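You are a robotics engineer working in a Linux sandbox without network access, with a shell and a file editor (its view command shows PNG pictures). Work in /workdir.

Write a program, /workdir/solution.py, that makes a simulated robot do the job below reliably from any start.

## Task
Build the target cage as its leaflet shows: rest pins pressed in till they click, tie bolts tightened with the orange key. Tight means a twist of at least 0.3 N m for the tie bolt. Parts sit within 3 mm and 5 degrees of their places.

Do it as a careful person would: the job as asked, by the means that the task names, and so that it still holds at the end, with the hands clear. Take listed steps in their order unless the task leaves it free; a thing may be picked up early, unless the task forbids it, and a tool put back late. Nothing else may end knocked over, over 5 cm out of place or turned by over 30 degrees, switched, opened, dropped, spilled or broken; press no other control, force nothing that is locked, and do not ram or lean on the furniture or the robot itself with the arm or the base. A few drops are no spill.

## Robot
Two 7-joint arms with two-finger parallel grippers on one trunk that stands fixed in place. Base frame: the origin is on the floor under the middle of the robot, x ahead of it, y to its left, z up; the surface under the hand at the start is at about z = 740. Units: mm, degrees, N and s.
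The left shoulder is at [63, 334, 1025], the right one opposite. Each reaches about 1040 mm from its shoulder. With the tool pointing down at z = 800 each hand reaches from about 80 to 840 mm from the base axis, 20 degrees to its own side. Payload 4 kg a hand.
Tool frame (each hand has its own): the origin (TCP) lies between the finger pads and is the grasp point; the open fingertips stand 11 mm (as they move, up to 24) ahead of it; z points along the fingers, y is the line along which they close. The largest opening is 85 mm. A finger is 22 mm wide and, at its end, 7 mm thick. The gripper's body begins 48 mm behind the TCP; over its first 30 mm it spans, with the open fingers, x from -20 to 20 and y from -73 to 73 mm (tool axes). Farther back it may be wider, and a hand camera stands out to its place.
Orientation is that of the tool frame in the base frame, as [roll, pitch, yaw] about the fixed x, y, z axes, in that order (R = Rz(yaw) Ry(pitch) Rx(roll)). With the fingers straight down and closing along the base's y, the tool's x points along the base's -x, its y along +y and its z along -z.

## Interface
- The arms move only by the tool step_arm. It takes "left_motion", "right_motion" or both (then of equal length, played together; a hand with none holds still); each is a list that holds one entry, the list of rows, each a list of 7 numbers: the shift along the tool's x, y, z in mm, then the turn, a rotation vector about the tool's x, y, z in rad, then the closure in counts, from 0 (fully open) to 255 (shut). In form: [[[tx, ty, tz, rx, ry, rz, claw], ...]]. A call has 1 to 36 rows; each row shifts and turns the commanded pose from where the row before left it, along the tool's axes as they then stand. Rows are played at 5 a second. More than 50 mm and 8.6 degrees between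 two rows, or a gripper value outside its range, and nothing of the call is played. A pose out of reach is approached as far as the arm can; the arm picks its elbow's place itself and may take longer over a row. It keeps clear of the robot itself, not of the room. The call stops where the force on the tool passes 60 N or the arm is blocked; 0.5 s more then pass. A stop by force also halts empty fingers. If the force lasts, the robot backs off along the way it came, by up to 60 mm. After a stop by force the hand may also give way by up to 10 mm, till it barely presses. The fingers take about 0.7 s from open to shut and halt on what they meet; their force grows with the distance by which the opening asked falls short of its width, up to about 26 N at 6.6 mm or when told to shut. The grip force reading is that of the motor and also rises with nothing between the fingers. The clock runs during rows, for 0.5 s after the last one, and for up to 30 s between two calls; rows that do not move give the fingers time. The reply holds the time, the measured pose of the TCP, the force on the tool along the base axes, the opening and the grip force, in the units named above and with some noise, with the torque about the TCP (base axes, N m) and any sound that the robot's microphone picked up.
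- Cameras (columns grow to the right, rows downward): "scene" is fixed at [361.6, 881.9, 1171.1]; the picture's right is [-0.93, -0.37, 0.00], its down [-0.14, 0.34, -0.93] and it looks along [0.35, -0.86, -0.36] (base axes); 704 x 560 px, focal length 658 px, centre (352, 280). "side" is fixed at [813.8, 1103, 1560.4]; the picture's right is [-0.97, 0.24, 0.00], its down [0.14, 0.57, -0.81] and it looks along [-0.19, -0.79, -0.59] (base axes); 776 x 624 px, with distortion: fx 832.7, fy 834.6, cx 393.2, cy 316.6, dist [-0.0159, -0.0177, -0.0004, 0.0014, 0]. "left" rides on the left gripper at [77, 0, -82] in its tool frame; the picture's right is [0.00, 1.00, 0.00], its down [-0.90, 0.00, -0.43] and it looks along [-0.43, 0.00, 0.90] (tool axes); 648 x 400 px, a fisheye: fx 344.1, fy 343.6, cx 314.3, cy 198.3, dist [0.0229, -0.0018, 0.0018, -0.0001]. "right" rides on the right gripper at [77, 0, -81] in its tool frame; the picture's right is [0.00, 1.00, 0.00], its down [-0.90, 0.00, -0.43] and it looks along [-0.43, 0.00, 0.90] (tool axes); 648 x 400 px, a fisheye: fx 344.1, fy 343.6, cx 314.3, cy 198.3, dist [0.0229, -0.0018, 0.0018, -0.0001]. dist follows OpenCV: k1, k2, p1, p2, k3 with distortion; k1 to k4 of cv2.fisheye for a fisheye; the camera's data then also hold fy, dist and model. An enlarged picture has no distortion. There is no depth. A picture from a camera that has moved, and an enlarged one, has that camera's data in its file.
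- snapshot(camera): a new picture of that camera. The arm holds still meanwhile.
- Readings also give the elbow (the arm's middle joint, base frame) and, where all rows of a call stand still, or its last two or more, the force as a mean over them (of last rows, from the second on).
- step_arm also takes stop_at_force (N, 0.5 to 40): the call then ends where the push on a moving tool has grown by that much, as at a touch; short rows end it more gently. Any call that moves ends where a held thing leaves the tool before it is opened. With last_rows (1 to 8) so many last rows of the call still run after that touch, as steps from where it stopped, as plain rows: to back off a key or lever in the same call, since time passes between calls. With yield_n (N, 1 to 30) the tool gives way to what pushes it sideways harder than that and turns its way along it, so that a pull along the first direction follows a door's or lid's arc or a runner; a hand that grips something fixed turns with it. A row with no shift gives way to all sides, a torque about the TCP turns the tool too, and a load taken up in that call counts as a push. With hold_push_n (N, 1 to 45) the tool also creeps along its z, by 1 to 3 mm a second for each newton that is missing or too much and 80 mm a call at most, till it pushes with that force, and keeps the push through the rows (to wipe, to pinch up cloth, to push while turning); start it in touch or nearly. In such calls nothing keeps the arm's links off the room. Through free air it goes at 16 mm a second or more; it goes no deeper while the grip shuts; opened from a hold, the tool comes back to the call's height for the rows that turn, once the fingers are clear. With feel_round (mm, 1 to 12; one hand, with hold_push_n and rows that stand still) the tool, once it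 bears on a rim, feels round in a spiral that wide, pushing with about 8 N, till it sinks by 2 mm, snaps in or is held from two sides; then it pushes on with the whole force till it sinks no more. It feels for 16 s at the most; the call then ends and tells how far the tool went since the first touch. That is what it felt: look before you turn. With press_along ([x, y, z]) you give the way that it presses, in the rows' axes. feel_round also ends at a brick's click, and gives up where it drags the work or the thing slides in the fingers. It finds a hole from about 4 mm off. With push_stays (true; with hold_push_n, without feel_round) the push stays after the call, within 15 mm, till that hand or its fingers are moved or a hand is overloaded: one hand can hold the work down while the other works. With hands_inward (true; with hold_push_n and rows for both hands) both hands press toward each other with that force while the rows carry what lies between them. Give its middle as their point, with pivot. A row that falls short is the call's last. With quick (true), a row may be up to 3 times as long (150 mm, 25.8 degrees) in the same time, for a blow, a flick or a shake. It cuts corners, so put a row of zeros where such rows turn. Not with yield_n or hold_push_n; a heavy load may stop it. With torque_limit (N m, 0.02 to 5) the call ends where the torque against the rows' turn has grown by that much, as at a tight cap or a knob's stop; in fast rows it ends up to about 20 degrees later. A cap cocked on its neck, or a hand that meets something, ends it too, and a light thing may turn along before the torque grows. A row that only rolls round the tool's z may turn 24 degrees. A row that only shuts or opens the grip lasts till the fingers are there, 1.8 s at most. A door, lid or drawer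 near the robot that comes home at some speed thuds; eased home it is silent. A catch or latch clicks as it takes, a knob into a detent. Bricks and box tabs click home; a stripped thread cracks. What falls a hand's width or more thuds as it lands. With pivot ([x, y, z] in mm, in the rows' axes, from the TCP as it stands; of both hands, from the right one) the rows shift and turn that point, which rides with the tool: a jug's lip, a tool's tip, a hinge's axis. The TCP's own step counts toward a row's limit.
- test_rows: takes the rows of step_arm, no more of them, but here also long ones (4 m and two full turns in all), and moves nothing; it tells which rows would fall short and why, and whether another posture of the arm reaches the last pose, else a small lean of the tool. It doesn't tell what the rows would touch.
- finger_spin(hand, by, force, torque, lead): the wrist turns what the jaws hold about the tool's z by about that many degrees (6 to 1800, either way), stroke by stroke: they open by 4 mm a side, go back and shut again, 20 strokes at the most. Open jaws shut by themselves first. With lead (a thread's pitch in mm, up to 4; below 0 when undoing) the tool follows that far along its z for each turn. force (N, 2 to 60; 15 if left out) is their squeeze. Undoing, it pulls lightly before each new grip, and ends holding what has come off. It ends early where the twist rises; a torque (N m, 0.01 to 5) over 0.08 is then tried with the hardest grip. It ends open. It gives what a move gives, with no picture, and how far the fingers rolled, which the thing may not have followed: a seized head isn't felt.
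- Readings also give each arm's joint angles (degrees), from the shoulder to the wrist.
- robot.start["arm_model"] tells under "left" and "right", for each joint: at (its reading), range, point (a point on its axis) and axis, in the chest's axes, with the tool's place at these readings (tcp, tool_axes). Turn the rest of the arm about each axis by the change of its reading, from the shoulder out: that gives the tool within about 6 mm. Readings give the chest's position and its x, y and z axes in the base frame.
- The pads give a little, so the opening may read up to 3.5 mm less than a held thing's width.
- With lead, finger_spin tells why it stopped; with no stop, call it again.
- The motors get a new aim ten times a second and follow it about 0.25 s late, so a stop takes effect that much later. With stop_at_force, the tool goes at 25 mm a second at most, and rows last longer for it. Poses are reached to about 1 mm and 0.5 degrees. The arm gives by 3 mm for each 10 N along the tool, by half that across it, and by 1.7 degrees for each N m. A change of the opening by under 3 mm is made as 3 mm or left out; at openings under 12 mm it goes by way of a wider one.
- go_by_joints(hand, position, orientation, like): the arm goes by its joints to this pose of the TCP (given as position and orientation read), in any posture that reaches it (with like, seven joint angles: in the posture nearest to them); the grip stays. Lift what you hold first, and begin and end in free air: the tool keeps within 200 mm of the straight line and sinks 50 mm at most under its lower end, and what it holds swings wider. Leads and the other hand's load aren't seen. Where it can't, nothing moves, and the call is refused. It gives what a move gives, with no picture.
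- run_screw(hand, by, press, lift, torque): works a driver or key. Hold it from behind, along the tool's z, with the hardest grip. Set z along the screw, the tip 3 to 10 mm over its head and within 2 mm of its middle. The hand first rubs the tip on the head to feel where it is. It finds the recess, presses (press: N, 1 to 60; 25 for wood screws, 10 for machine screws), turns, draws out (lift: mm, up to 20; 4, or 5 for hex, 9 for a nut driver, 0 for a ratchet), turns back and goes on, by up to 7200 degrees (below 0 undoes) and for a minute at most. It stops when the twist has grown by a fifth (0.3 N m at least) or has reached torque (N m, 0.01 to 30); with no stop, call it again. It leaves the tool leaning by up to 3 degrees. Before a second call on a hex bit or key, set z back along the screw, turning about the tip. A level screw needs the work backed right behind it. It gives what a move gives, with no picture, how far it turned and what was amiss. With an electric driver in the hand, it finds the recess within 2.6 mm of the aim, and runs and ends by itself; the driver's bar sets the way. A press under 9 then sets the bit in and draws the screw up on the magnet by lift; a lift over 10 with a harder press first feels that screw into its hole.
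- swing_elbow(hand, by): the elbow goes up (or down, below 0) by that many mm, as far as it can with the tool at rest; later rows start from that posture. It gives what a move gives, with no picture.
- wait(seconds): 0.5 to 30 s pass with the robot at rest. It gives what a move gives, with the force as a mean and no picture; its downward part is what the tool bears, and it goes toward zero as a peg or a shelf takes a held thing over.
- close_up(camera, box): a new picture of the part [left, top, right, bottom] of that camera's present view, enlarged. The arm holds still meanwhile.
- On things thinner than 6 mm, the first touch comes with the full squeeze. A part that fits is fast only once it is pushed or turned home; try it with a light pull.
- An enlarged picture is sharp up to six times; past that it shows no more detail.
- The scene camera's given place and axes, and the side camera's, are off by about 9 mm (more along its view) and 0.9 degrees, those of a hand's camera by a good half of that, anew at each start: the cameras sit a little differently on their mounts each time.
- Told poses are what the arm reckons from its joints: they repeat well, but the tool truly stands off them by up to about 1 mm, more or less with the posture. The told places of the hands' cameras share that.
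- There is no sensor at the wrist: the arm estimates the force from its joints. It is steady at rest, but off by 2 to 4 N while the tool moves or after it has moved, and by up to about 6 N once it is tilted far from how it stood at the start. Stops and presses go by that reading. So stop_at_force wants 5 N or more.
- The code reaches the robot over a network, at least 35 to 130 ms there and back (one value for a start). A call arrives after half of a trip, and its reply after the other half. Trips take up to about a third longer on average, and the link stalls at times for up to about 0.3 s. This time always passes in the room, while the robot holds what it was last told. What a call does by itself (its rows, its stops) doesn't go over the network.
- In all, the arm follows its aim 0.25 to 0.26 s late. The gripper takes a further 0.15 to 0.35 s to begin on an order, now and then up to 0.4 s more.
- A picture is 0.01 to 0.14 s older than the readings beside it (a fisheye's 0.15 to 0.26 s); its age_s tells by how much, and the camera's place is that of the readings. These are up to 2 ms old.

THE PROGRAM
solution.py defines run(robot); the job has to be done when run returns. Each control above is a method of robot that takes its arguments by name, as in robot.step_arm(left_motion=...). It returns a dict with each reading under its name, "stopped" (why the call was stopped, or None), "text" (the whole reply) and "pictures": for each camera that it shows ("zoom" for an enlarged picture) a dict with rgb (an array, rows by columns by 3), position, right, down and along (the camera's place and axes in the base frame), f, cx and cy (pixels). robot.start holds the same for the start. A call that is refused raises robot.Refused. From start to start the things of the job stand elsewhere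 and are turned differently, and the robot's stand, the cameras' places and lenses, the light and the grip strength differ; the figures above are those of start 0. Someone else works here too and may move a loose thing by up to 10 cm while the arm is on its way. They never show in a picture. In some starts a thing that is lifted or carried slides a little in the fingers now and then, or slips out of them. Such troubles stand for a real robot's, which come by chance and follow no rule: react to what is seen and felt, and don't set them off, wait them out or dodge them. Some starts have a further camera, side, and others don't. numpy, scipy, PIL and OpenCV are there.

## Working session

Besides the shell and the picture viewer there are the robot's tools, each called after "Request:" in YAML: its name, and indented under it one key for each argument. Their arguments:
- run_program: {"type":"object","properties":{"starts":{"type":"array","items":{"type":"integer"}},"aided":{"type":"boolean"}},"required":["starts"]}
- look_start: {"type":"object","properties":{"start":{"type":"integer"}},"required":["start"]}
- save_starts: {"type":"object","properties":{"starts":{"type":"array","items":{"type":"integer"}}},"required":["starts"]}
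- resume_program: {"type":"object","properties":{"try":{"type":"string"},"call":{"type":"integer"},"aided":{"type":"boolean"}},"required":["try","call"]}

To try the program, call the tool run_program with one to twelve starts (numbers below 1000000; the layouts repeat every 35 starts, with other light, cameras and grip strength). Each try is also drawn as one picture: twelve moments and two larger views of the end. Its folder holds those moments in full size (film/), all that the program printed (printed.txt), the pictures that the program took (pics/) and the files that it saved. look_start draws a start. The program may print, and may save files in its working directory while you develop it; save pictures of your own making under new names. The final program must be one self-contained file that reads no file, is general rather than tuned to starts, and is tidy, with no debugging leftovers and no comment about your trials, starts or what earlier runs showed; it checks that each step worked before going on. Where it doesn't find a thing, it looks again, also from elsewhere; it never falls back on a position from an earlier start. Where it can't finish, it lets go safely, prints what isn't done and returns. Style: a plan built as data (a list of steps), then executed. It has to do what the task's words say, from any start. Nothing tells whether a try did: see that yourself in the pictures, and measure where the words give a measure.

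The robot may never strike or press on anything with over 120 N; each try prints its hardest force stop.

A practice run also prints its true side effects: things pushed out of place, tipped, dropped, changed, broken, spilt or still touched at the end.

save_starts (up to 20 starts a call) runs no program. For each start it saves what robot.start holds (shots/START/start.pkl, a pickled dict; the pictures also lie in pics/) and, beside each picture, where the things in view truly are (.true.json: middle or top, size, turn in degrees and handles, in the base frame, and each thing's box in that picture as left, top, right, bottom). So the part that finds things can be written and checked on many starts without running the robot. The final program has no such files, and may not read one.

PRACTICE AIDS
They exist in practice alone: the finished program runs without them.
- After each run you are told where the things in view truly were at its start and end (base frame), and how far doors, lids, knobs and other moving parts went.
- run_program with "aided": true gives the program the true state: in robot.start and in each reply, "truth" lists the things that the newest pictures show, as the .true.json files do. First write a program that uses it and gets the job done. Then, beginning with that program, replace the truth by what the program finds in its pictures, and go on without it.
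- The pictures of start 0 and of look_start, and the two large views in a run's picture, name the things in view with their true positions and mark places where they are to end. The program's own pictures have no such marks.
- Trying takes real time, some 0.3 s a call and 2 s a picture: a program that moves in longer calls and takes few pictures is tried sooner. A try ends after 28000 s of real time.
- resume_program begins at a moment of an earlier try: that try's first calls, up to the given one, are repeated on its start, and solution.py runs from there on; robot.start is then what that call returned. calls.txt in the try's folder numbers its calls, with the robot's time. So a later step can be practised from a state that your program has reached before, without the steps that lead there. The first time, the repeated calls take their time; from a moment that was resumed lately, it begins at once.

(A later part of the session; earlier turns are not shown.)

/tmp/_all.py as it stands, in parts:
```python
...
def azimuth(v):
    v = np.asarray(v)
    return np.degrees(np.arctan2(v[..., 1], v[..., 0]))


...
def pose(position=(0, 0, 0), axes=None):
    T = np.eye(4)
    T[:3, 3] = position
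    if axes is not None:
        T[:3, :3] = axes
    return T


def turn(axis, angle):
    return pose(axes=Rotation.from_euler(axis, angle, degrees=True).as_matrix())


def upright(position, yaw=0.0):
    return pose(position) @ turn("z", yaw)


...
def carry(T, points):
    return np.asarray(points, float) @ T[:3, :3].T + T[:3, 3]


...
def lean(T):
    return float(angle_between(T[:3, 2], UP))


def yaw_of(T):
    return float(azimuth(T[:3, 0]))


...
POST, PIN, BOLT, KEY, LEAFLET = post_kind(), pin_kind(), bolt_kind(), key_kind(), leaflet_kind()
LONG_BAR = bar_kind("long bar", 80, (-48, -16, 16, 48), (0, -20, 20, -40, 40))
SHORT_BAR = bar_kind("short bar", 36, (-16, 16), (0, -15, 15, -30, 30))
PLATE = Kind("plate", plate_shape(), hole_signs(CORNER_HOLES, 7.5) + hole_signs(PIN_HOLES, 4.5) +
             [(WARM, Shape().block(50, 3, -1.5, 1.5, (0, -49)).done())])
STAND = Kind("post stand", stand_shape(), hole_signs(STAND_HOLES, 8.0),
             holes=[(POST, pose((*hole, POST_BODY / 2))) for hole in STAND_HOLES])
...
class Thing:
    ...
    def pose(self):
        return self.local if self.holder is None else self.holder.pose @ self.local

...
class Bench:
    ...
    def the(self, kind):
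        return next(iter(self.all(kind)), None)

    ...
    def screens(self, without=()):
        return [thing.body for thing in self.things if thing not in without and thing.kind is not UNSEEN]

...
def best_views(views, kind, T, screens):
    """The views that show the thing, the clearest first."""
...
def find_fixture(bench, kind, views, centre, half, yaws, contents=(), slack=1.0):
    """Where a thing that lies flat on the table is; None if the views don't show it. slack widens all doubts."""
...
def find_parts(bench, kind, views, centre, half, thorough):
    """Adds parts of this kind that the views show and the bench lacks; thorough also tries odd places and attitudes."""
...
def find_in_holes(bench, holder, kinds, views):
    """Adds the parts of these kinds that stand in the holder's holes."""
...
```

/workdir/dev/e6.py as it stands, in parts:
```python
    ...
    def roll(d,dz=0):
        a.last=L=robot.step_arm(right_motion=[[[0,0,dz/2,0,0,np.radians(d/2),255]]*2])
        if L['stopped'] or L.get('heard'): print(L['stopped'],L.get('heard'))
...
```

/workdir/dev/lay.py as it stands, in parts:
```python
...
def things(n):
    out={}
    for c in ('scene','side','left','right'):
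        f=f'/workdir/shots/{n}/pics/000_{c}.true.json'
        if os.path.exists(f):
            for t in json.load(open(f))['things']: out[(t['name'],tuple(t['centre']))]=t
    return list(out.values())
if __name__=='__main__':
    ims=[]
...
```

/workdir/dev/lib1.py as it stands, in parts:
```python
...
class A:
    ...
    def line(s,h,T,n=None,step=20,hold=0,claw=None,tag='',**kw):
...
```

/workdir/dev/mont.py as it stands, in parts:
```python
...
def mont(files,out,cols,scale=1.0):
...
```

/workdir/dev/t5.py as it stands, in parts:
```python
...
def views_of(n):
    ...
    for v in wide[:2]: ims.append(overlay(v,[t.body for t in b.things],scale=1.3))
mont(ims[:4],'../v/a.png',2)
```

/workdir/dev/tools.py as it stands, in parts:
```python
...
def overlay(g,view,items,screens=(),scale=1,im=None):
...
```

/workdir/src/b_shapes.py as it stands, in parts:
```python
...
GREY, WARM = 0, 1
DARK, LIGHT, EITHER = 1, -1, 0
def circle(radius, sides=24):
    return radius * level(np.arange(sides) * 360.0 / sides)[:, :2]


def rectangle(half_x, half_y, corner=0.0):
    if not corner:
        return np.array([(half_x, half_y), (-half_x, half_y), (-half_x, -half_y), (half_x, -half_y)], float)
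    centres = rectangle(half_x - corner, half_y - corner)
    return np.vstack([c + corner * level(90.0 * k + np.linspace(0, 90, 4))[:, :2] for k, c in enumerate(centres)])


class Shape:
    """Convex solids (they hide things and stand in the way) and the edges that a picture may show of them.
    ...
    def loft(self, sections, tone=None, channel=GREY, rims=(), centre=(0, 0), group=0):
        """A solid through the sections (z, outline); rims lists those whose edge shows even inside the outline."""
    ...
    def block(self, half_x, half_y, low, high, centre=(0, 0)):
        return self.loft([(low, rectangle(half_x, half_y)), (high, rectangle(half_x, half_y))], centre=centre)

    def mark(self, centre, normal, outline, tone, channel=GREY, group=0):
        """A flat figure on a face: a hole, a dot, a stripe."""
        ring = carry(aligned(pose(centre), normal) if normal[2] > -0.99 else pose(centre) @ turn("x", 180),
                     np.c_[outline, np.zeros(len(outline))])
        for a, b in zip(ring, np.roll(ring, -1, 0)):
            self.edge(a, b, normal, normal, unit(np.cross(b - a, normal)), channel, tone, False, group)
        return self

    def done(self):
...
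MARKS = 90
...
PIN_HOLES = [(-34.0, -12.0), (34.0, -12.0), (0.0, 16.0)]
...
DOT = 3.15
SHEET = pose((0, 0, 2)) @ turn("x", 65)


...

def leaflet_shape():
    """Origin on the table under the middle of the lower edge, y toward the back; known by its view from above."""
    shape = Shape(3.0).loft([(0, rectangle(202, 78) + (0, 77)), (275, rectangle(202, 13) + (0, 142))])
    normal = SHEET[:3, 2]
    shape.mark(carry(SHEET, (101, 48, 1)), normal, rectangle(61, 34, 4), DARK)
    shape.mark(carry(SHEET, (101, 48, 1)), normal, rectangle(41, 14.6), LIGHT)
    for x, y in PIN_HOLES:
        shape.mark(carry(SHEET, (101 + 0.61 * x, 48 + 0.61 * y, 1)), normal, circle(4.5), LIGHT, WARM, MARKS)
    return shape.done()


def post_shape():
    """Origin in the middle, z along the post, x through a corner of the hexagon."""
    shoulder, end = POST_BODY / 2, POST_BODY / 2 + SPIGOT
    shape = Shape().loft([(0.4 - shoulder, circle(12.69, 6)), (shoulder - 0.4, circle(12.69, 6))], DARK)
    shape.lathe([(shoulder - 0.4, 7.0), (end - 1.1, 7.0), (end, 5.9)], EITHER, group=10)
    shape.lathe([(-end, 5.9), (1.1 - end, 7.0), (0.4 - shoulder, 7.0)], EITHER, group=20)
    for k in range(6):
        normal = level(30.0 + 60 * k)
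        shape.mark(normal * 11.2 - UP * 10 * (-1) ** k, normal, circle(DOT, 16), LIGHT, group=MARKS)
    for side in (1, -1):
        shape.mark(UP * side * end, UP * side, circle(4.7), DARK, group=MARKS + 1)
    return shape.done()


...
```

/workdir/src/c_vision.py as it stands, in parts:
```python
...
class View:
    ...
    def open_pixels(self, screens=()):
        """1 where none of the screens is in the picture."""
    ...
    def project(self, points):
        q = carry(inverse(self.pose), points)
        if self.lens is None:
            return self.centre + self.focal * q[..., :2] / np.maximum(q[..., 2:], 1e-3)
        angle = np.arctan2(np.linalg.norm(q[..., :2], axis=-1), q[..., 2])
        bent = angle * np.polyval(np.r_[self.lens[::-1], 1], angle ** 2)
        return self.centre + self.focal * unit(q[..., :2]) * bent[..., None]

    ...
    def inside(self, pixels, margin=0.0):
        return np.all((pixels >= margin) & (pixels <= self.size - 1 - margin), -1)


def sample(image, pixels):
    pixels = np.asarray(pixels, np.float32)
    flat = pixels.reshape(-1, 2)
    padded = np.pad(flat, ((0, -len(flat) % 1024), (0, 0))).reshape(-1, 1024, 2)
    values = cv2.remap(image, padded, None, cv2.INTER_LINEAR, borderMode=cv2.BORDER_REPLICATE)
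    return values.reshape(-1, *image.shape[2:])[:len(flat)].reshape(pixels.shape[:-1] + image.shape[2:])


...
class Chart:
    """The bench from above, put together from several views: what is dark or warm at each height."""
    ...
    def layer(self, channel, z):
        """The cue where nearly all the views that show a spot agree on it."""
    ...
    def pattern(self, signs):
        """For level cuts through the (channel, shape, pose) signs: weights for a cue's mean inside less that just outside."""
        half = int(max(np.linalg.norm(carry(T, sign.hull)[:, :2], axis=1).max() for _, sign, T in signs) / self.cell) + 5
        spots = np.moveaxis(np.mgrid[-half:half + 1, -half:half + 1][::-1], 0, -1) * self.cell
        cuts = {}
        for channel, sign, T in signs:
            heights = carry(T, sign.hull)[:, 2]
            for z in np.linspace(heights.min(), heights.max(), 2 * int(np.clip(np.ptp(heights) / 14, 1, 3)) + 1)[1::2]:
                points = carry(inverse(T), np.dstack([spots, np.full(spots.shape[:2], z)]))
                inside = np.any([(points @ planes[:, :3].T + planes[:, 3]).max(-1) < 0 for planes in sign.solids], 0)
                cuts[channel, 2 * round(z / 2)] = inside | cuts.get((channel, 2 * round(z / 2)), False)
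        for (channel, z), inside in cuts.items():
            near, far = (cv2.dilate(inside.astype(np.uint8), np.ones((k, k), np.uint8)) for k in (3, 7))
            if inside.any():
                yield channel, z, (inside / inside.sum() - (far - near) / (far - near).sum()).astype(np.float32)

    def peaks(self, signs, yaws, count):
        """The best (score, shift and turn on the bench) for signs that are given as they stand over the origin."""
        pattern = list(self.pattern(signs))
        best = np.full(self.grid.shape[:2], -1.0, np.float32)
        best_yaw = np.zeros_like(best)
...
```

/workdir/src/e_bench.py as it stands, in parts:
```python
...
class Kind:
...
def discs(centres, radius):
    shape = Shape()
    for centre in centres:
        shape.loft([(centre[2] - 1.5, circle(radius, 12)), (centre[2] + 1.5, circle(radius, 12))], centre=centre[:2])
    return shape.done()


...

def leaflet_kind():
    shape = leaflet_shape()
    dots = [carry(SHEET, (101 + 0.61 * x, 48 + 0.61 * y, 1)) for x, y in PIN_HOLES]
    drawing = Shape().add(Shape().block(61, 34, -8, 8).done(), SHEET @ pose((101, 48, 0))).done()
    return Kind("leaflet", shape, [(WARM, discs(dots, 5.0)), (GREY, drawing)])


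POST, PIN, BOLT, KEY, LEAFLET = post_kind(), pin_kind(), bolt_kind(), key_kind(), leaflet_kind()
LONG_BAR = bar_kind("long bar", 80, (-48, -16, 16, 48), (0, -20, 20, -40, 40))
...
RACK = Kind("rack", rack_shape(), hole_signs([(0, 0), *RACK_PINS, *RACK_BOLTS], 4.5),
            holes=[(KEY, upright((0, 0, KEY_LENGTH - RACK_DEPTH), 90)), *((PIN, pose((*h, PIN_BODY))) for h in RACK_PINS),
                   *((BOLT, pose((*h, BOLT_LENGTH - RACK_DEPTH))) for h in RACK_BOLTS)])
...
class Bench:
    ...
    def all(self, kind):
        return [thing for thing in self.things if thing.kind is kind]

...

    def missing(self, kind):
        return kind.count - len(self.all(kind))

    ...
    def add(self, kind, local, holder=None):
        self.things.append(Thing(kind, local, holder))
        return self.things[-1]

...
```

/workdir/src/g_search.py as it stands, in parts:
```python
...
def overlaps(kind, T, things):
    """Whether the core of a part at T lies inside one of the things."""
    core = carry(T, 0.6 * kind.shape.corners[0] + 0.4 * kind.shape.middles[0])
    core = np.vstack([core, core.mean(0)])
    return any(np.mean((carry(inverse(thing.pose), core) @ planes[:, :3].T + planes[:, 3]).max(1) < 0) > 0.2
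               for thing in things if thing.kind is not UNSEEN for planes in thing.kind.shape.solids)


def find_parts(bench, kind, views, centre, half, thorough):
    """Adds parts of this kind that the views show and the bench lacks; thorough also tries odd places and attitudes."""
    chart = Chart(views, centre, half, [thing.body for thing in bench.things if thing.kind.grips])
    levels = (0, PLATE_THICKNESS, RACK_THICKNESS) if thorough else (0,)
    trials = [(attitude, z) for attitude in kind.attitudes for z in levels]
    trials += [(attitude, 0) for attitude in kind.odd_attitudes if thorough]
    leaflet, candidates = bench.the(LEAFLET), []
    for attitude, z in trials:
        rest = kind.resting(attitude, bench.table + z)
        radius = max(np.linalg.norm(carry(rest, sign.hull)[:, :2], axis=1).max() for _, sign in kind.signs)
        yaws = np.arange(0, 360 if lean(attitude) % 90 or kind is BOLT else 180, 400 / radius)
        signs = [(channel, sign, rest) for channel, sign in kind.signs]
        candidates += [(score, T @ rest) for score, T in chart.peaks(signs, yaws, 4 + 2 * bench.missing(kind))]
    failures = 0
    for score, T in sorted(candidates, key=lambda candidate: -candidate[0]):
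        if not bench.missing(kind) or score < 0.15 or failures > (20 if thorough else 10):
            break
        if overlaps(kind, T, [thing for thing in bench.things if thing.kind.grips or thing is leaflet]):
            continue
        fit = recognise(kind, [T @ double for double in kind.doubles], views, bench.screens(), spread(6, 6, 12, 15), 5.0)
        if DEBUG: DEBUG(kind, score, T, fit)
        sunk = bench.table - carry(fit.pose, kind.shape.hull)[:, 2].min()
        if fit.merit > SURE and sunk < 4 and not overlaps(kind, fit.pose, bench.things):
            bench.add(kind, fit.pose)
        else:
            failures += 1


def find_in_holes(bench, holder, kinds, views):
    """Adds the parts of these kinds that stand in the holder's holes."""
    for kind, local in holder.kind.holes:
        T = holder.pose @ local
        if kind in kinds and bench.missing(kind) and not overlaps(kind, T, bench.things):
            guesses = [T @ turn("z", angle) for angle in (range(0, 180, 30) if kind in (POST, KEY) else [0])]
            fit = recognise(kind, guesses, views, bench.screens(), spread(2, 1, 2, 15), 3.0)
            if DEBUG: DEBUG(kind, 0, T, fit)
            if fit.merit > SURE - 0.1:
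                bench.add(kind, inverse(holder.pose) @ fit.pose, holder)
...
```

View /workdir/v/a.png

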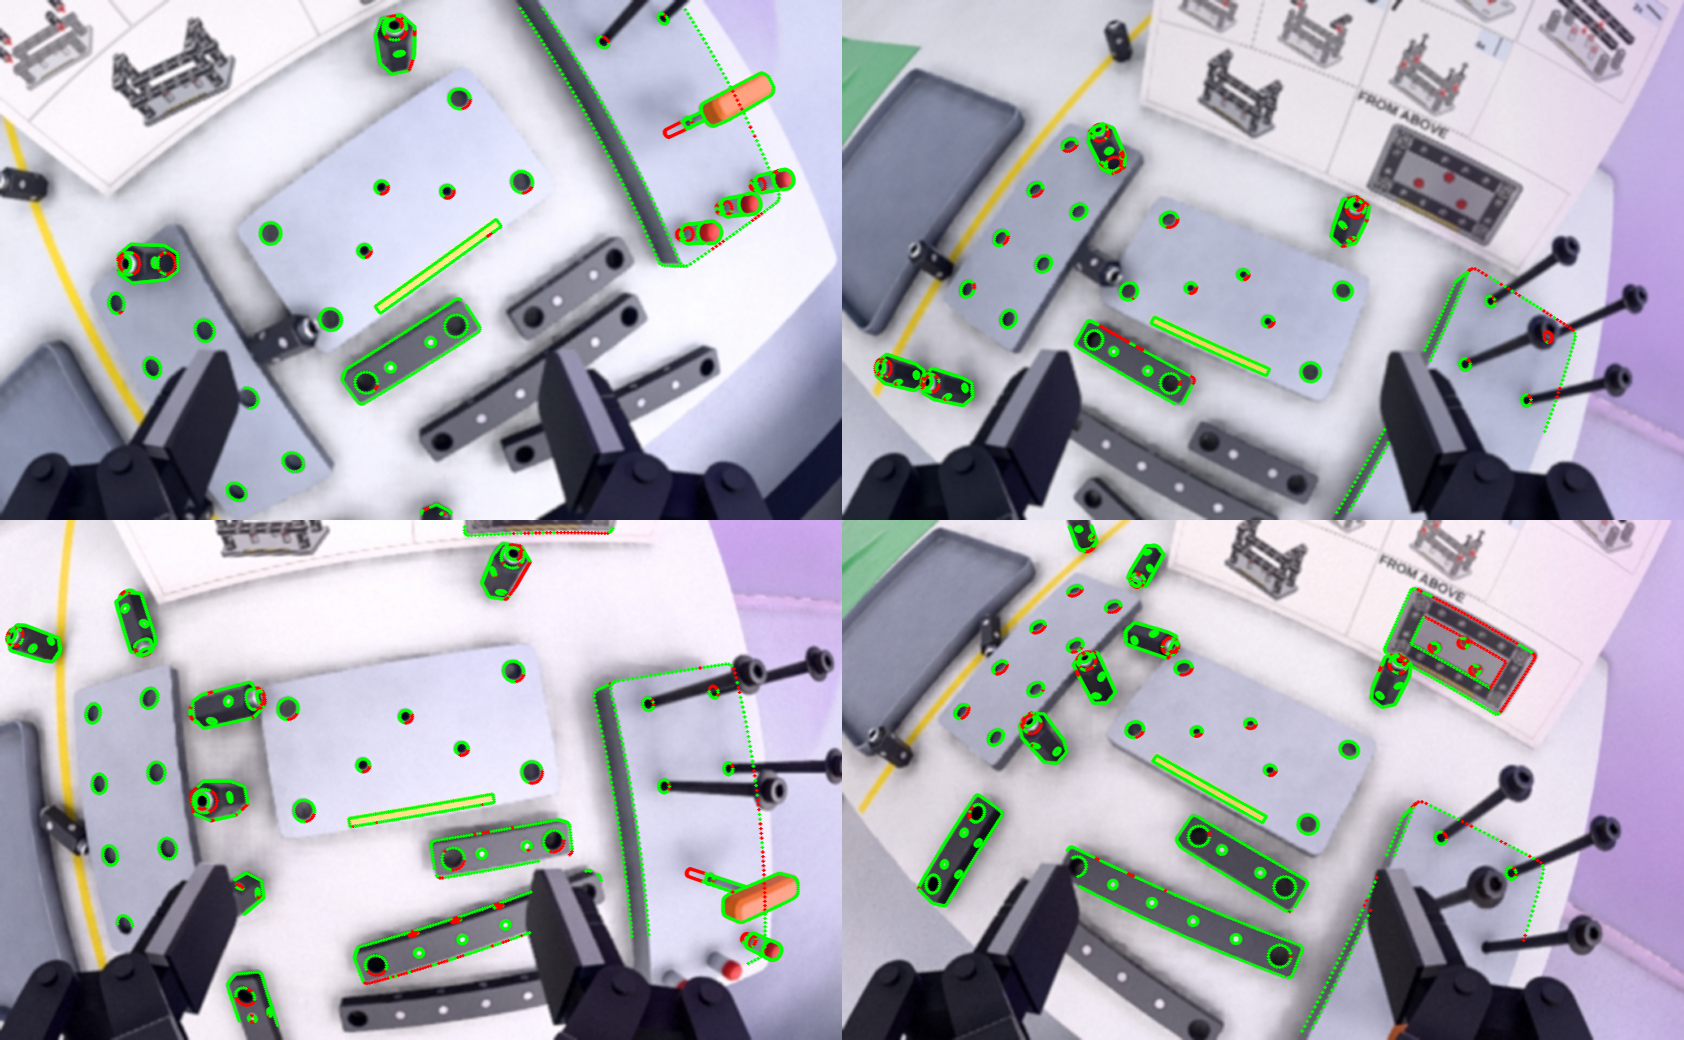

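```bash
cd /workdir/dev && sed -i 's/^ims=\[\]$/if __name__!="__main__": raise SystemExit\nims=[]/' t5.py && cat > t6.py <<'E'
src=open('t5.py').read().split('if __name__')[0]; exec(src)
from scipy.optimize import minimize
ims=[]
for n in (24,2):
    b,zoom,wide=views_of(n); c=b.the(PLATE).pose[:2,3]
    g=np.stack(np.meshgrid(np.arange(-230,230,.7),np.arange(130,-30,-.7)),-1); g=np.dstack([g,np.zeros(g.shape[:2])])
    def rect(v,T): 
        px=v.project(carry(T,g)); return sample(v.rgb,px),sample(v.open_pixels(),px)*v.inside(px)
    def P(x): return upright((x[0],x[1],b.table),x[2])@pose((0,0,2))@turn('x',x[3])
    def cost(x):
        R=[rect(v,P(x)) for v in wide]; box=(g[...,0]>30)&(g[...,0]<175)&(g[...,1]>5)&(g[...,1]<95); tot=0;k=0
        for (a,m),(a2,m2) in itertools.combinations(R,2):
            s=(m*m2>.9)&box
            if s.sum()>3000: tot+=np.corrcoef(a[s].mean(1),a2[s].mean(1))[0,1]*s.sum(); k+=s.sum()
        return -tot/max(k,1)
    x0=np.array([c[0]+143,c[1]-24,-91,65.]) if n==24 else np.array([c[0]+135,c[1]-24,-93,65.])
    r=minimize(lambda y:cost([y[0],x0[1],y[1],y[2]]),x0[[0,2,3]],method='Nelder-Mead',options=dict(initial_simplex=x0[[0,2,3]]+np.vstack([np.zeros(3),np.diag([8,3,4])]),maxfev=70))
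    x=[r.x[0],x0[1],r.x[1],r.x[2]]; print(n,x,r.fun,c)
    R=[rect(v,P(x)) for v in wide]; im=sum(a*m[...,None] for a,m in R)/np.maximum(sum(m for a,m in R),1e-3)[...,None]
    im=cv2.resize(im[...,::-1].astype(np.uint8),None,fx=2,fy=2)
    for u in range(-220,230,20): cv2.putText(im,str(u),(int((u+230)/.35)-10,450),0,.4,(255,0,0)); cv2.line(im,(int((u+230)/.35),425),(int((u+230)/.35),437),(255,0,0))
    for w in range(-20,130,20): cv2.putText(im,str(w),(700,int((130-w)/.35)+4),0,.4,(255,0,0)); cv2.line(im,(725,int((130-w)/.35)),(745,int((130-w)/.35)),(255,0,0))
    ims.append(im)
mont(ims,'../v/a.png',1)
E
python t6.py
```

```text
24 [np.float64(857.9288329815674), np.float64(30.046039482522993), np.float64(-92.67689160978121), np.float64(63.28130813733913)] -0.9712549895094679 [710.9   54.05]
2 [np.float64(796.1607812159829), np.float64(-41.13492503340865), np.float64(-90.86535674395088), np.float64(60.25703089422366)] -0.9896364543562952 [664.84 -17.13]
```

View /workdir/v/a.png

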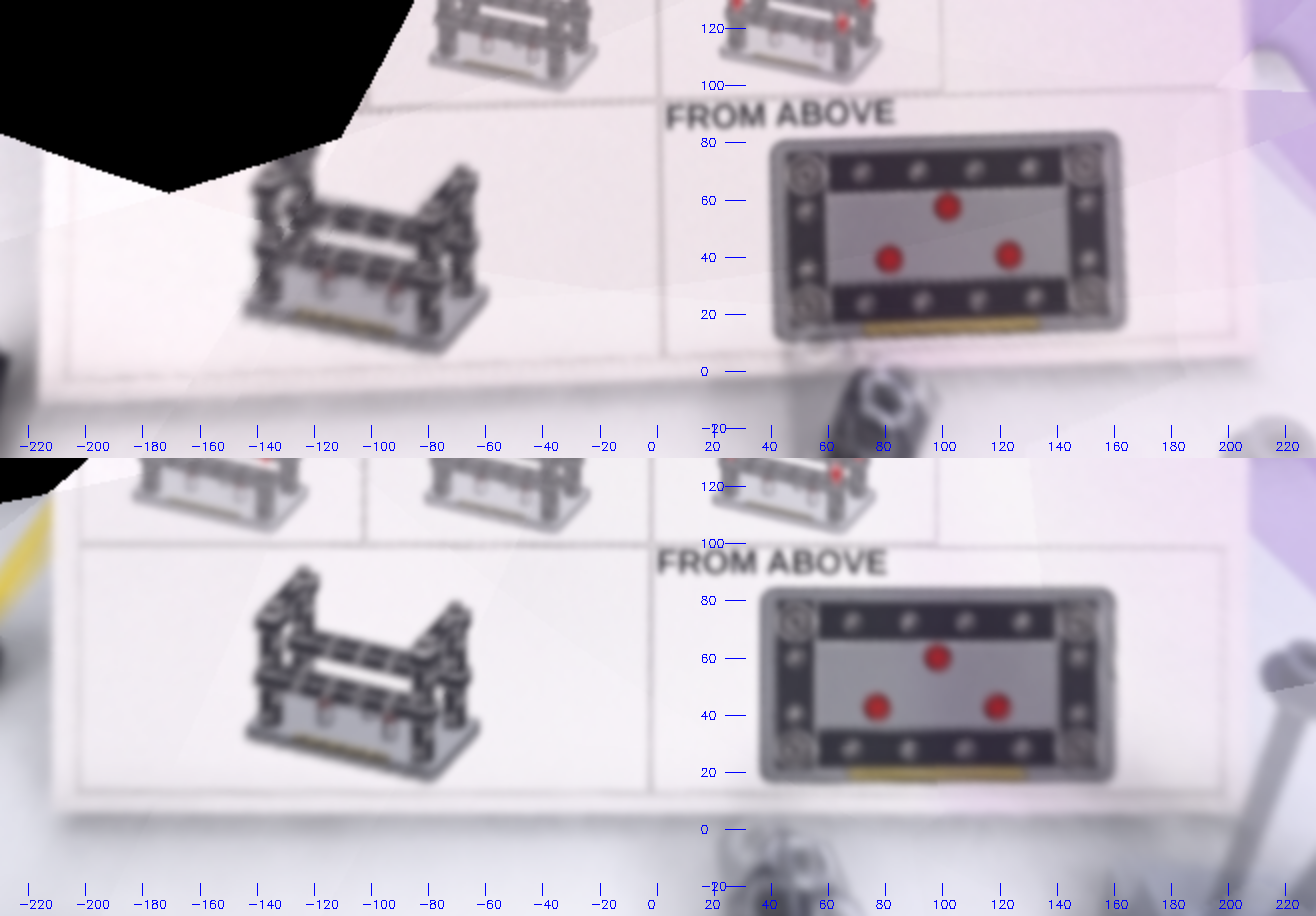

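```bash
cd /workdir && python - <<'E'
import re
s=open('src/b_shapes.py').read()
i=s.index('def leaflet_shape'); j=s.index('def post_shape')
s=s[:i]+'''def leaflet_shape():
    """Origin on the table under the middle of the lower edge, y toward the back; known by its view from above."""
    shape = Shape(3.0).loft([(0, rectangle(212, 80) + (0, 79)), (268, rectangle(212, 6) + (0, 153))])
    shape.mark(DRAWING[:3, 3], DRAWING[:3, 2], rectangle(62, 34, 5), DARK)
    shape.mark(DRAWING[:3, 3], DRAWING[:3, 2], rectangle(42, 15), LIGHT)
    for dot in DRAWN_PINS:
        shape.mark(dot, DRAWING[:3, 2], circle(4.7), LIGHT, WARM, MARKS)
    return shape.done()


'''+s[j:]
s=s.replace('SHEET = pose((0, 0, 2)) @ turn("x", 65)\n','DRAWING = pose((0, 0, 2)) @ turn("x", 60) @ pose((101, 50.3, 0))\nDRAWN_PINS = carry(DRAWING, [(0.62 * x, 0.62 * y, 0) for x, y in PIN_HOLES])\n')
s=s.replace("(0, rectangle(212, 80) + (0, 79)), (268, rectangle(212, 6) + (0, 153))","(0, rectangle(212, 80) + (0, 79.5)), (266, rectangle(212, 4) + (0, 157))")
open('src/b_shapes.py','w').write(s)
s=open('src/e_bench.py').read()
i=s.index('def leaflet_kind'); j=s.index('POST, PIN, BOLT, KEY')
s=s[:i]+'''def leaflet_kind():
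    drawing = Shape().add(Shape().block(62, 34, -8, 8).done(), DRAWING).done()
    return Kind("leaflet", leaflet_shape(), [(WARM, discs(DRAWN_PINS, 5.0)), (GREY, drawing)])


'''+s[j:]
open('src/e_bench.py','w').write(s)
s=open('src/c_vision.py').read()
s=s.replace('''            near, far = (cv2.dilate(inside.astype(np.uint8), np.ones((k, k), np.uint8)) for k in (3, 7))
            if inside.any():
                yield channel, z, (inside / inside.sum() - (far - near) / (far - near).sum()).astype(np.float32)
''','''            if inside.any():
                weights = inside / inside.sum()
                for axis, way in itertools.product((0, 1), (1, -1)):
                    beside = (np.roll(inside, 2 * way, axis) | np.roll(inside, 3 * way, axis)) & ~(inside | np.roll(inside, way, axis))
                    weights = weights - beside / beside.sum() / 4
                yield channel, z, weights.astype(np.float32)
''')
open('src/c_vision.py','w').write(s)
s=open('src/g_search.py').read()
s=s.replace("if kind in kinds and bench.missing(kind) and not overlaps(kind, T, bench.things):","if kind in kinds and bench.missing(kind) and not overlaps(kind, T, bench.parts()):")
s=s.replace("[thing.body for thing in bench.things if thing.kind.grips])","[thing.body for thing in bench.parts() + bench.all(RACK) * (not thorough)])")
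s=s.replace("[thing for thing in bench.things if thing.kind.grips or thing is leaflet]","bench.parts() + bench.all(LEAFLET)").replace("leaflet, candidates = bench.the(LEAFLET), []","candidates = []")
s=s.replace("4 + 2 * bench.missing(kind)","10 + 2 * bench.missing(kind)").replace("failures > (20 if thorough else 10)","failures > 40")
open('src/g_search.py','w').write(s)
s=open('src/e_bench.py').read()
s=s.replace('''    def missing(self, kind):''','''    def parts(self):
        return [thing for thing in self.things if thing.kind.grips]

    def missing(self, kind):''')
open('src/e_bench.py','w').write(s)
E
cd dev && python t5.py q 0 2 5 10 12 13 17 24 26 28 33 34
```

```text
0 rack [-144. -183.] 2 1.6s leaflet [108.  30.] -89 0.3s post stand [-39. 253.] -3 0.9s 0.6s 0.6s 4.1s missing {'rest pin': 3, 'post': 3}
   err [2.7, 3.2, 2.6, 4.0, 2.9, 4.4, 4.4, 4.4, 3.0]
2 rack [ -61. -216.] -5 1.5s leaflet [131. -20.] -91 0.3s post stand [-27. 193.] 0 0.9s 1.0s 0.6s 4.2s missing {'long bar': 2, 'post': 1}
   err [1.6, 1.8, 1.4, 0.9, 1.8, 1.9, 1.7, 2.4, 2.3]
5 rack [-176. -228.] 3 1.5s leaflet [84.  7.] -90 0.4s post stand [-54. 203.] -0 1.1s 1.0s 1.3s 4.5s missing {'rest pin': 3, 'short bar': 1, 'post': 2}
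   err [0.7, 1.9, 1.3, 1.1, 2.4, 2.2, 0.3, 2.8, 1.8]
10 rack [ -84. -296.] -3 1.5s leaflet [138. -69.] -88 0.4s post stand [-13. 154.] 0 1.1s 0.6s 0.5s 3.7s missing {'post': 5}
   err [1.0, 4.0, 2.0, 2.8, 2.8, 3.4, 6.3]
12 rack [-245.  -62.] -44 1.6s leaflet [ 62. -48.] -136 0.4s post stand [102. 197.] -45 1.0s 1.0s 1.3s 3.0s missing {'short bar': 1, 'post': 4}
   err [1.2, 1.0, 1.4, 1.0, 3.3, 1.9, 1.9]
13 rack [-104. -205.] 3 1.6s leaflet [ 78. -32.] -91 0.3s post stand [-62. 211.] -1 1.0s 0.7s 0.6s 4.6s missing {'post': 2}
   err [4.5, 4.6, 3.2, 3.4, 4.3, 5.1, 2.7, 3.3, 4.8, 4.2]
17 rack [-155. -236.] 2 1.6s leaflet [113.  33.] -89 0.4s post stand [-41. 206.] 1 1.0s 1.3s 0.5s 4.0s missing {'rest pin': 2, 'long bar': 1, 'post': 5}
   err [1.7, 2.7, 1.2, 2.9, 6.6, 3.8]
24 rack [-137. -212.] 3 1.8s leaflet [138. -24.] -91 0.4s post stand [-22. 222.] 0 1.0s 0.6s 0.6s 4.3s missing {'rest pin': 2, 'post': 2}
   err [2.1, 0.9, 0.9, 0.5, 0.5, 1.3, 1.7, 1.3, 5.0, 0.5]
26 rack [-103. -206.] 3 1.9s leaflet [125.  30.] -92 0.3s post stand [-23. 246.] 2 0.9s 0.6s 1.3s 4.5s missing {'short bar': 1, 'post': 4}
   err [2.3, 2.1, 3.1, 3.8, 2.3, 2.3, 4.1]
28 rack [ -82. -205.] 2 1.6s leaflet [100.   7.] -91 0.3s post stand [-54. 219.] -0 0.9s 1.3s 0.5s 3.2s missing {'long bar': 1, 'post': 2}
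   err [3.1, 1.7, 1.1, 1.2, 0.9, 2.4, 1.8, 2.8, 1.6]
33 rack [ -71. -202.] 1 1.6s leaflet [103.  20.] -90 0.3s post stand [-50. 224.] 0 0.9s 1.4s 0.6s 3.6s missing {'long bar': 1, 'post': 1}
   err [1.4, 1.7, 1.7, 1.8, 3.1, 1.6, 1.8, 1.9, 1.1, 1.7]
34 rack [-204. -106.] -34 1.7s leaflet [ 96. -69.] -136 0.4s post stand [121. 179.] -45 0.9s 1.5s 0.6s 4.2s missing {'long bar': 2, 'post': 4}
   err [1.1, 1.3, 3.4, 1.7, 0.9, 1.7]
```

```bash
cd /workdir/dev && cat > t7.py <<'E'
src=open('t5.py').read().split('if __name__')[0]; exec(src)
ims=[]
for n in map(int,sys.argv[1:]):
    b,zoom,wide=views_of(n); c=b.the(PLATE).pose[:2,3]; out=azimuth(c); views=wide+zoom; L=[]
    for kind,yaws in ((RACK,out+np.arange(-40,41,4)),(LEAFLET,out-90+np.arange(-40,41,6)),(STAND,out+np.arange(-40,41,3))):
        T=find_fixture(b,kind,wide,c,400,yaws,kind.holes if kind is RACK else ()); th=b.add(kind,T); find_in_holes(b,th,(KEY,PIN,BOLT,POST),views)
    DEBUG=lambda k,s,T,f:L.append((k,s,T,f))
    for kind in (LONG_BAR,SHORT_BAR,POST): find_parts(b,kind,views,c,420,False)
    DEBUG=None; print(n)
    for t in lay.things(n):
        kind=POST if 'post' in t['name'] else LONG_BAR if 'long' in t['name'] else SHORT_BAR if 'short' in t['name'] else None
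        if not kind: continue
        e=[th.pose[:3,3]-t['centre'] for th in b.all(kind) if np.linalg.norm(th.pose[:3,3]-t['centre'])<10]
        if e: print(' ',e[0].round(1),end='')
        else: print('\n  MISS',kind.name,t['centre'],t['tilt'],[(round(s,2),round(lean(T)),round(float(f.support),2),round(float(f.mark_support),2),f.count) for k,s,T,f in L if k is kind and np.linalg.norm(T[:2,3]-t['centre'][:2])<20],'nviews',len(best_views(views,kind,pose(t['centre']),b.screens())))
    print()
    ch=Chart(views,c,420,[t.body for t in b.all(RACK)]); ims+= [cv2.cvtColor((255*ch.layer(GREY,z)).astype(np.uint8).T[::-1,::-1].copy(),cv2.COLOR_GRAY2BGR) for z in (748,770)]
mont(ims,'../v/a.png',4,1.3)
E
python t7.py 2 13 26 34
```

```text
2
  [-0.9  0.1  2.2]  [-1.8  0.2 -0.2]  [-1.2  0.2  1.2]  [-0.9 -0.4  1.7]
  MISS post [630.0, 96.0, 760.0] 65 [(0.57, 90, 0.27, 0.0, 38)] nviews 10
  [-0.5 -0.4  0.6]  [-1.1 -0.3  2. ]  [ 0.6  1.3 -0.7]
  MISS long bar [450.0, -77.0, 748.0] 0 [(0.6, 0, 0.44, 0.38, 149)] nviews 2
  [-0.6 -0.6  1.2]
  MISS long bar [510.0, -36.0, 748.0] 0 [(0.62, 0, 0.53, 1.0, 498)] nviews 10
  [-0.5 -1.1  1.4]
13
  [1.2 2.4 0. ]  [1.  4.9 1.2]  [2.3 1.9 1.6]  [0.7 4.1 1.1]
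  MISS post [703.0, 351.0, 770.0] 0 [(0.45, 90, 0.53, 0.35, 85), (0.43, 70, 0.43, 0.21, 84), (0.36, 0, 0.48, 0.38, 245)] nviews 3
  [1.2 4.4 1.4]  [ 3.1  2.8 -0.4]
  MISS post [628.0, 345.0, 770.0] 0 [(0.48, 90, 0.49, 0.47, 281), (0.47, 90, 0.26, 0.19, 41), (0.4, 70, 0.46, 0.47, 74), (0.38, 70, 0.44, 0.41, 86)] nviews 3
  [-0.3  4.4  1. ]  [-0.6  3.1  0.7]  [ 0.1  4.3 -1.3]  [0.6 2.8 1.8]
26
  [-3.2 -1.7  1.3]
  MISS post [480.0, -95.0, 770.0] 0 [(0.64, 90, 0.63, 0.33, 64), (0.6, 70, 0.52, 0.19, 58), (0.45, 90, 0.26, 0.2, 39), (0.41, 0, 0.69, 0.53, 63), (0.35, 70, 0.7, 0.7, 40)] nviews 1
  [-1.5  0.7 -1.6]  [-2.2  0.4 -0.6]  [-4.  -0.6  0.6]
  MISS post [687.0, 205.0, 770.0] 0 [(0.52, 90, 0.48, 0.52, 91)] nviews 5

  MISS post [655.0, 205.0, 751.0] 90 [(0.4, 90, 0.35, 0.57, 70)] nviews 7

  MISS post [547.0, 287.0, 770.0] 0 [(0.58, 90, 0.55, 0.38, 105), (0.5, 0, 0.59, 0.29, 113), (0.44, 90, 0.28, 0.25, 53), (0.43, 70, 0.48, 0.35, 86), (0.39, 70, 0.5, 0.35, 197)] nviews 2
  [-1.9 -1.2  0.5]
  MISS short bar [623.0, 11.0, 748.0] 0 [(0.68, 0, 0.83, 0.5, 463)] nviews 10
  [-1.6 -0.5  1.3]  [-2.8 -1.1  0.9]
34

  MISS post [717.0, -218.0, 770.0] 0 [(0.44, 90, 0.52, 0.38, 94), (0.39, 70, 0.5, 0.32, 97)] nviews 2
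  [0.6 0.3 0.6]
  MISS post [537.0, -269.0, 751.0] 90 [(0.61, 90, 0.49, 0.48, 296), (0.38, 70, 0.34, 0.38, 64)] nviews 3
  [ 0.  -0.   1.7]  [ 0.5  1.1 -1.2]  [-0.7  3.1 -1.1]
  MISS post [754.0, -398.0, 770.0] 0 [(0.54, 90, 0.43, 0.32, 253), (0.39, 0, 0.7, 0.69, 388), (0.36, 70, 0.47, 0.3, 246)] nviews 4

  MISS post [889.0, -413.0, 770.0] 0 [] nviews 1

  MISS long bar [421.0, -294.0, 748.0] 0 [(0.68, 0, 0.71, 0.53, 535), (0.46, 0, 0.39, 0.21, 97)] nviews 5
  [-0.8  1.  -0.3]
  MISS long bar [444.0, -368.0, 748.0] 0 [(0.59, 0, 0.46, 0.98, 440)] nviews 8
  [-0.5  0.9 -0.4]
```

View /workdir/v/a.png

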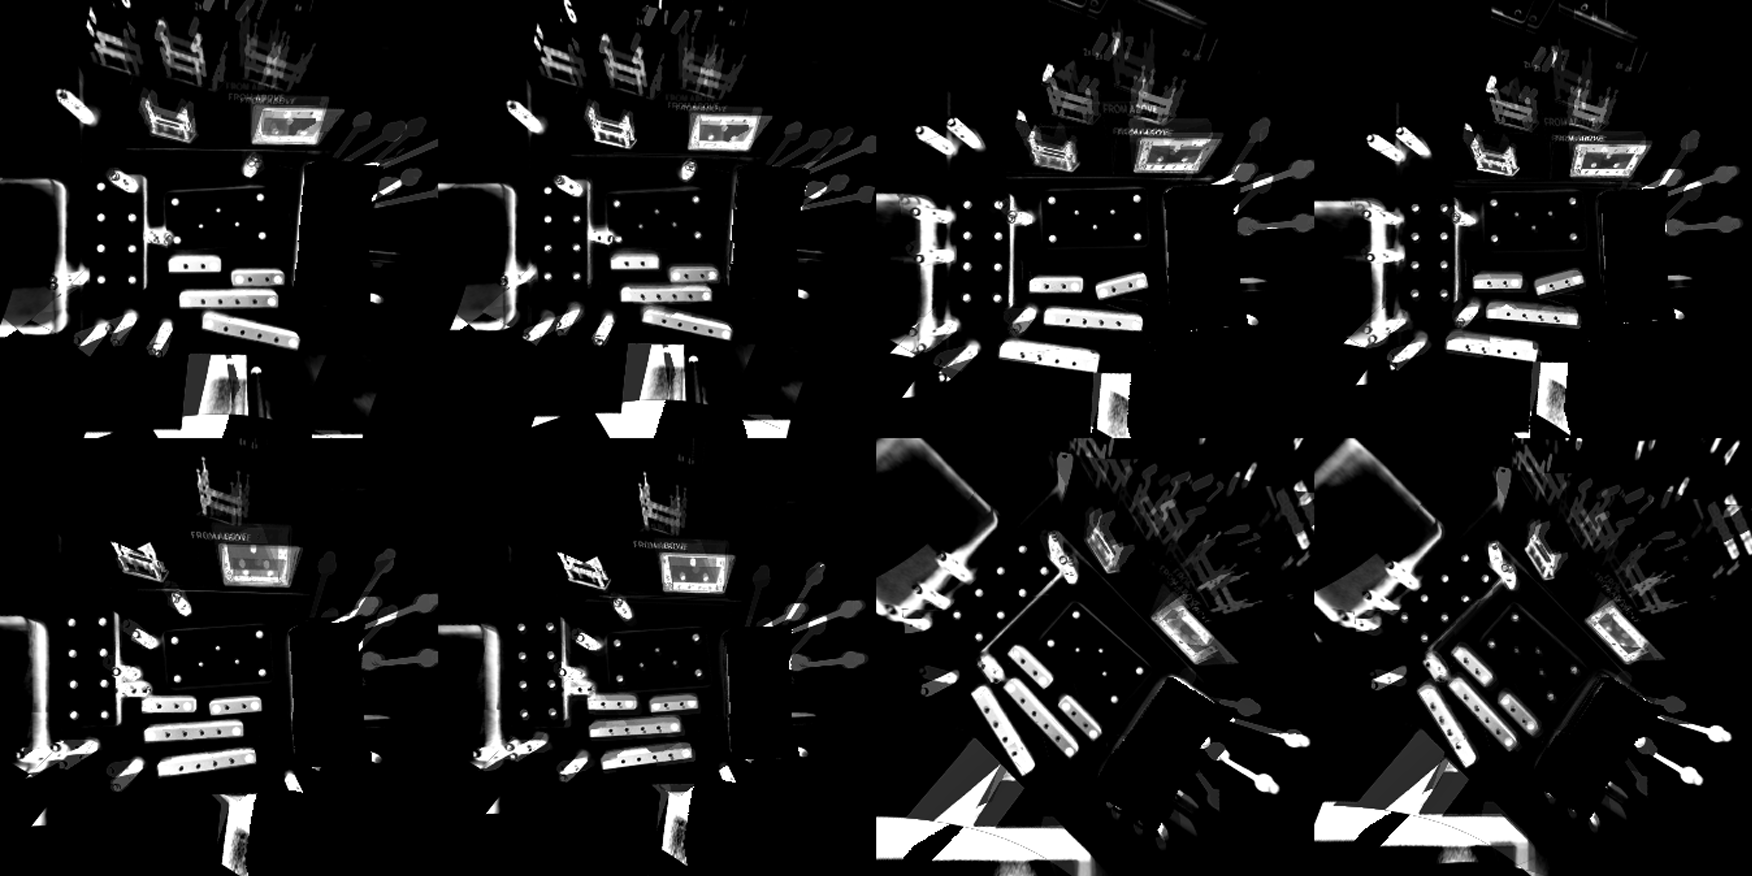

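```bash
cd /workdir/dev && cat > t8.py <<'E'
src=open('t5.py').read().split('if __name__')[0]; exec(src)
ims=[]
for n,kind,p in ((2,LONG_BAR,(510,-36)),(26,SHORT_BAR,(623,11)),(34,LONG_BAR,(444,-368)),(2,POST,(630,96))):
    b,zoom,wide=views_of(n); c=b.the(PLATE).pose[:2,3]; out=azimuth(c); views=wide+zoom; L=[]
    DEBUG=lambda k,s,T,f:L.append((k,s,T,f))
    find_parts(b,kind,views,np.array(p),100,False)
    for k,s,T,f in L:
        if np.linalg.norm(T[:2,3]-p)<20:
            print(n,T[:3,3].round(),round(yaw_of(T)),f.pose[:3,3].round(),round(lean(f.pose)),round(yaw_of(f.pose)),f.merit)
            for v in best_views(views,kind,T,[])[:3]:
                im=overlay(v,[(kind.shape,f.pose)]); u=v.project(T[:3,3]).astype(int); im=cv2.copyMakeBorder(im,200,200,200,200,0); ims.append(im[u[1]+20:u[1]+380,u[0]+20:u[0]+380])
            break
mont(ims,'../v/a.png',6,.8)
E
python t8.py
```

```text
2 [518. -36. 749.] 90 [515. -37. 753.] 175 85 0.42400147928994086
26 [623.  11. 748.] 96 [621.  10. 748.] 6 95 0.8542463047910296
34 [ 449. -370.  747.] 43 [ 445. -366.  746.] 86 43 0.6617384742041713
2 [635. 104. 753.] -81 [636. 101. 751.] 85 4 0.21605470872080015
```

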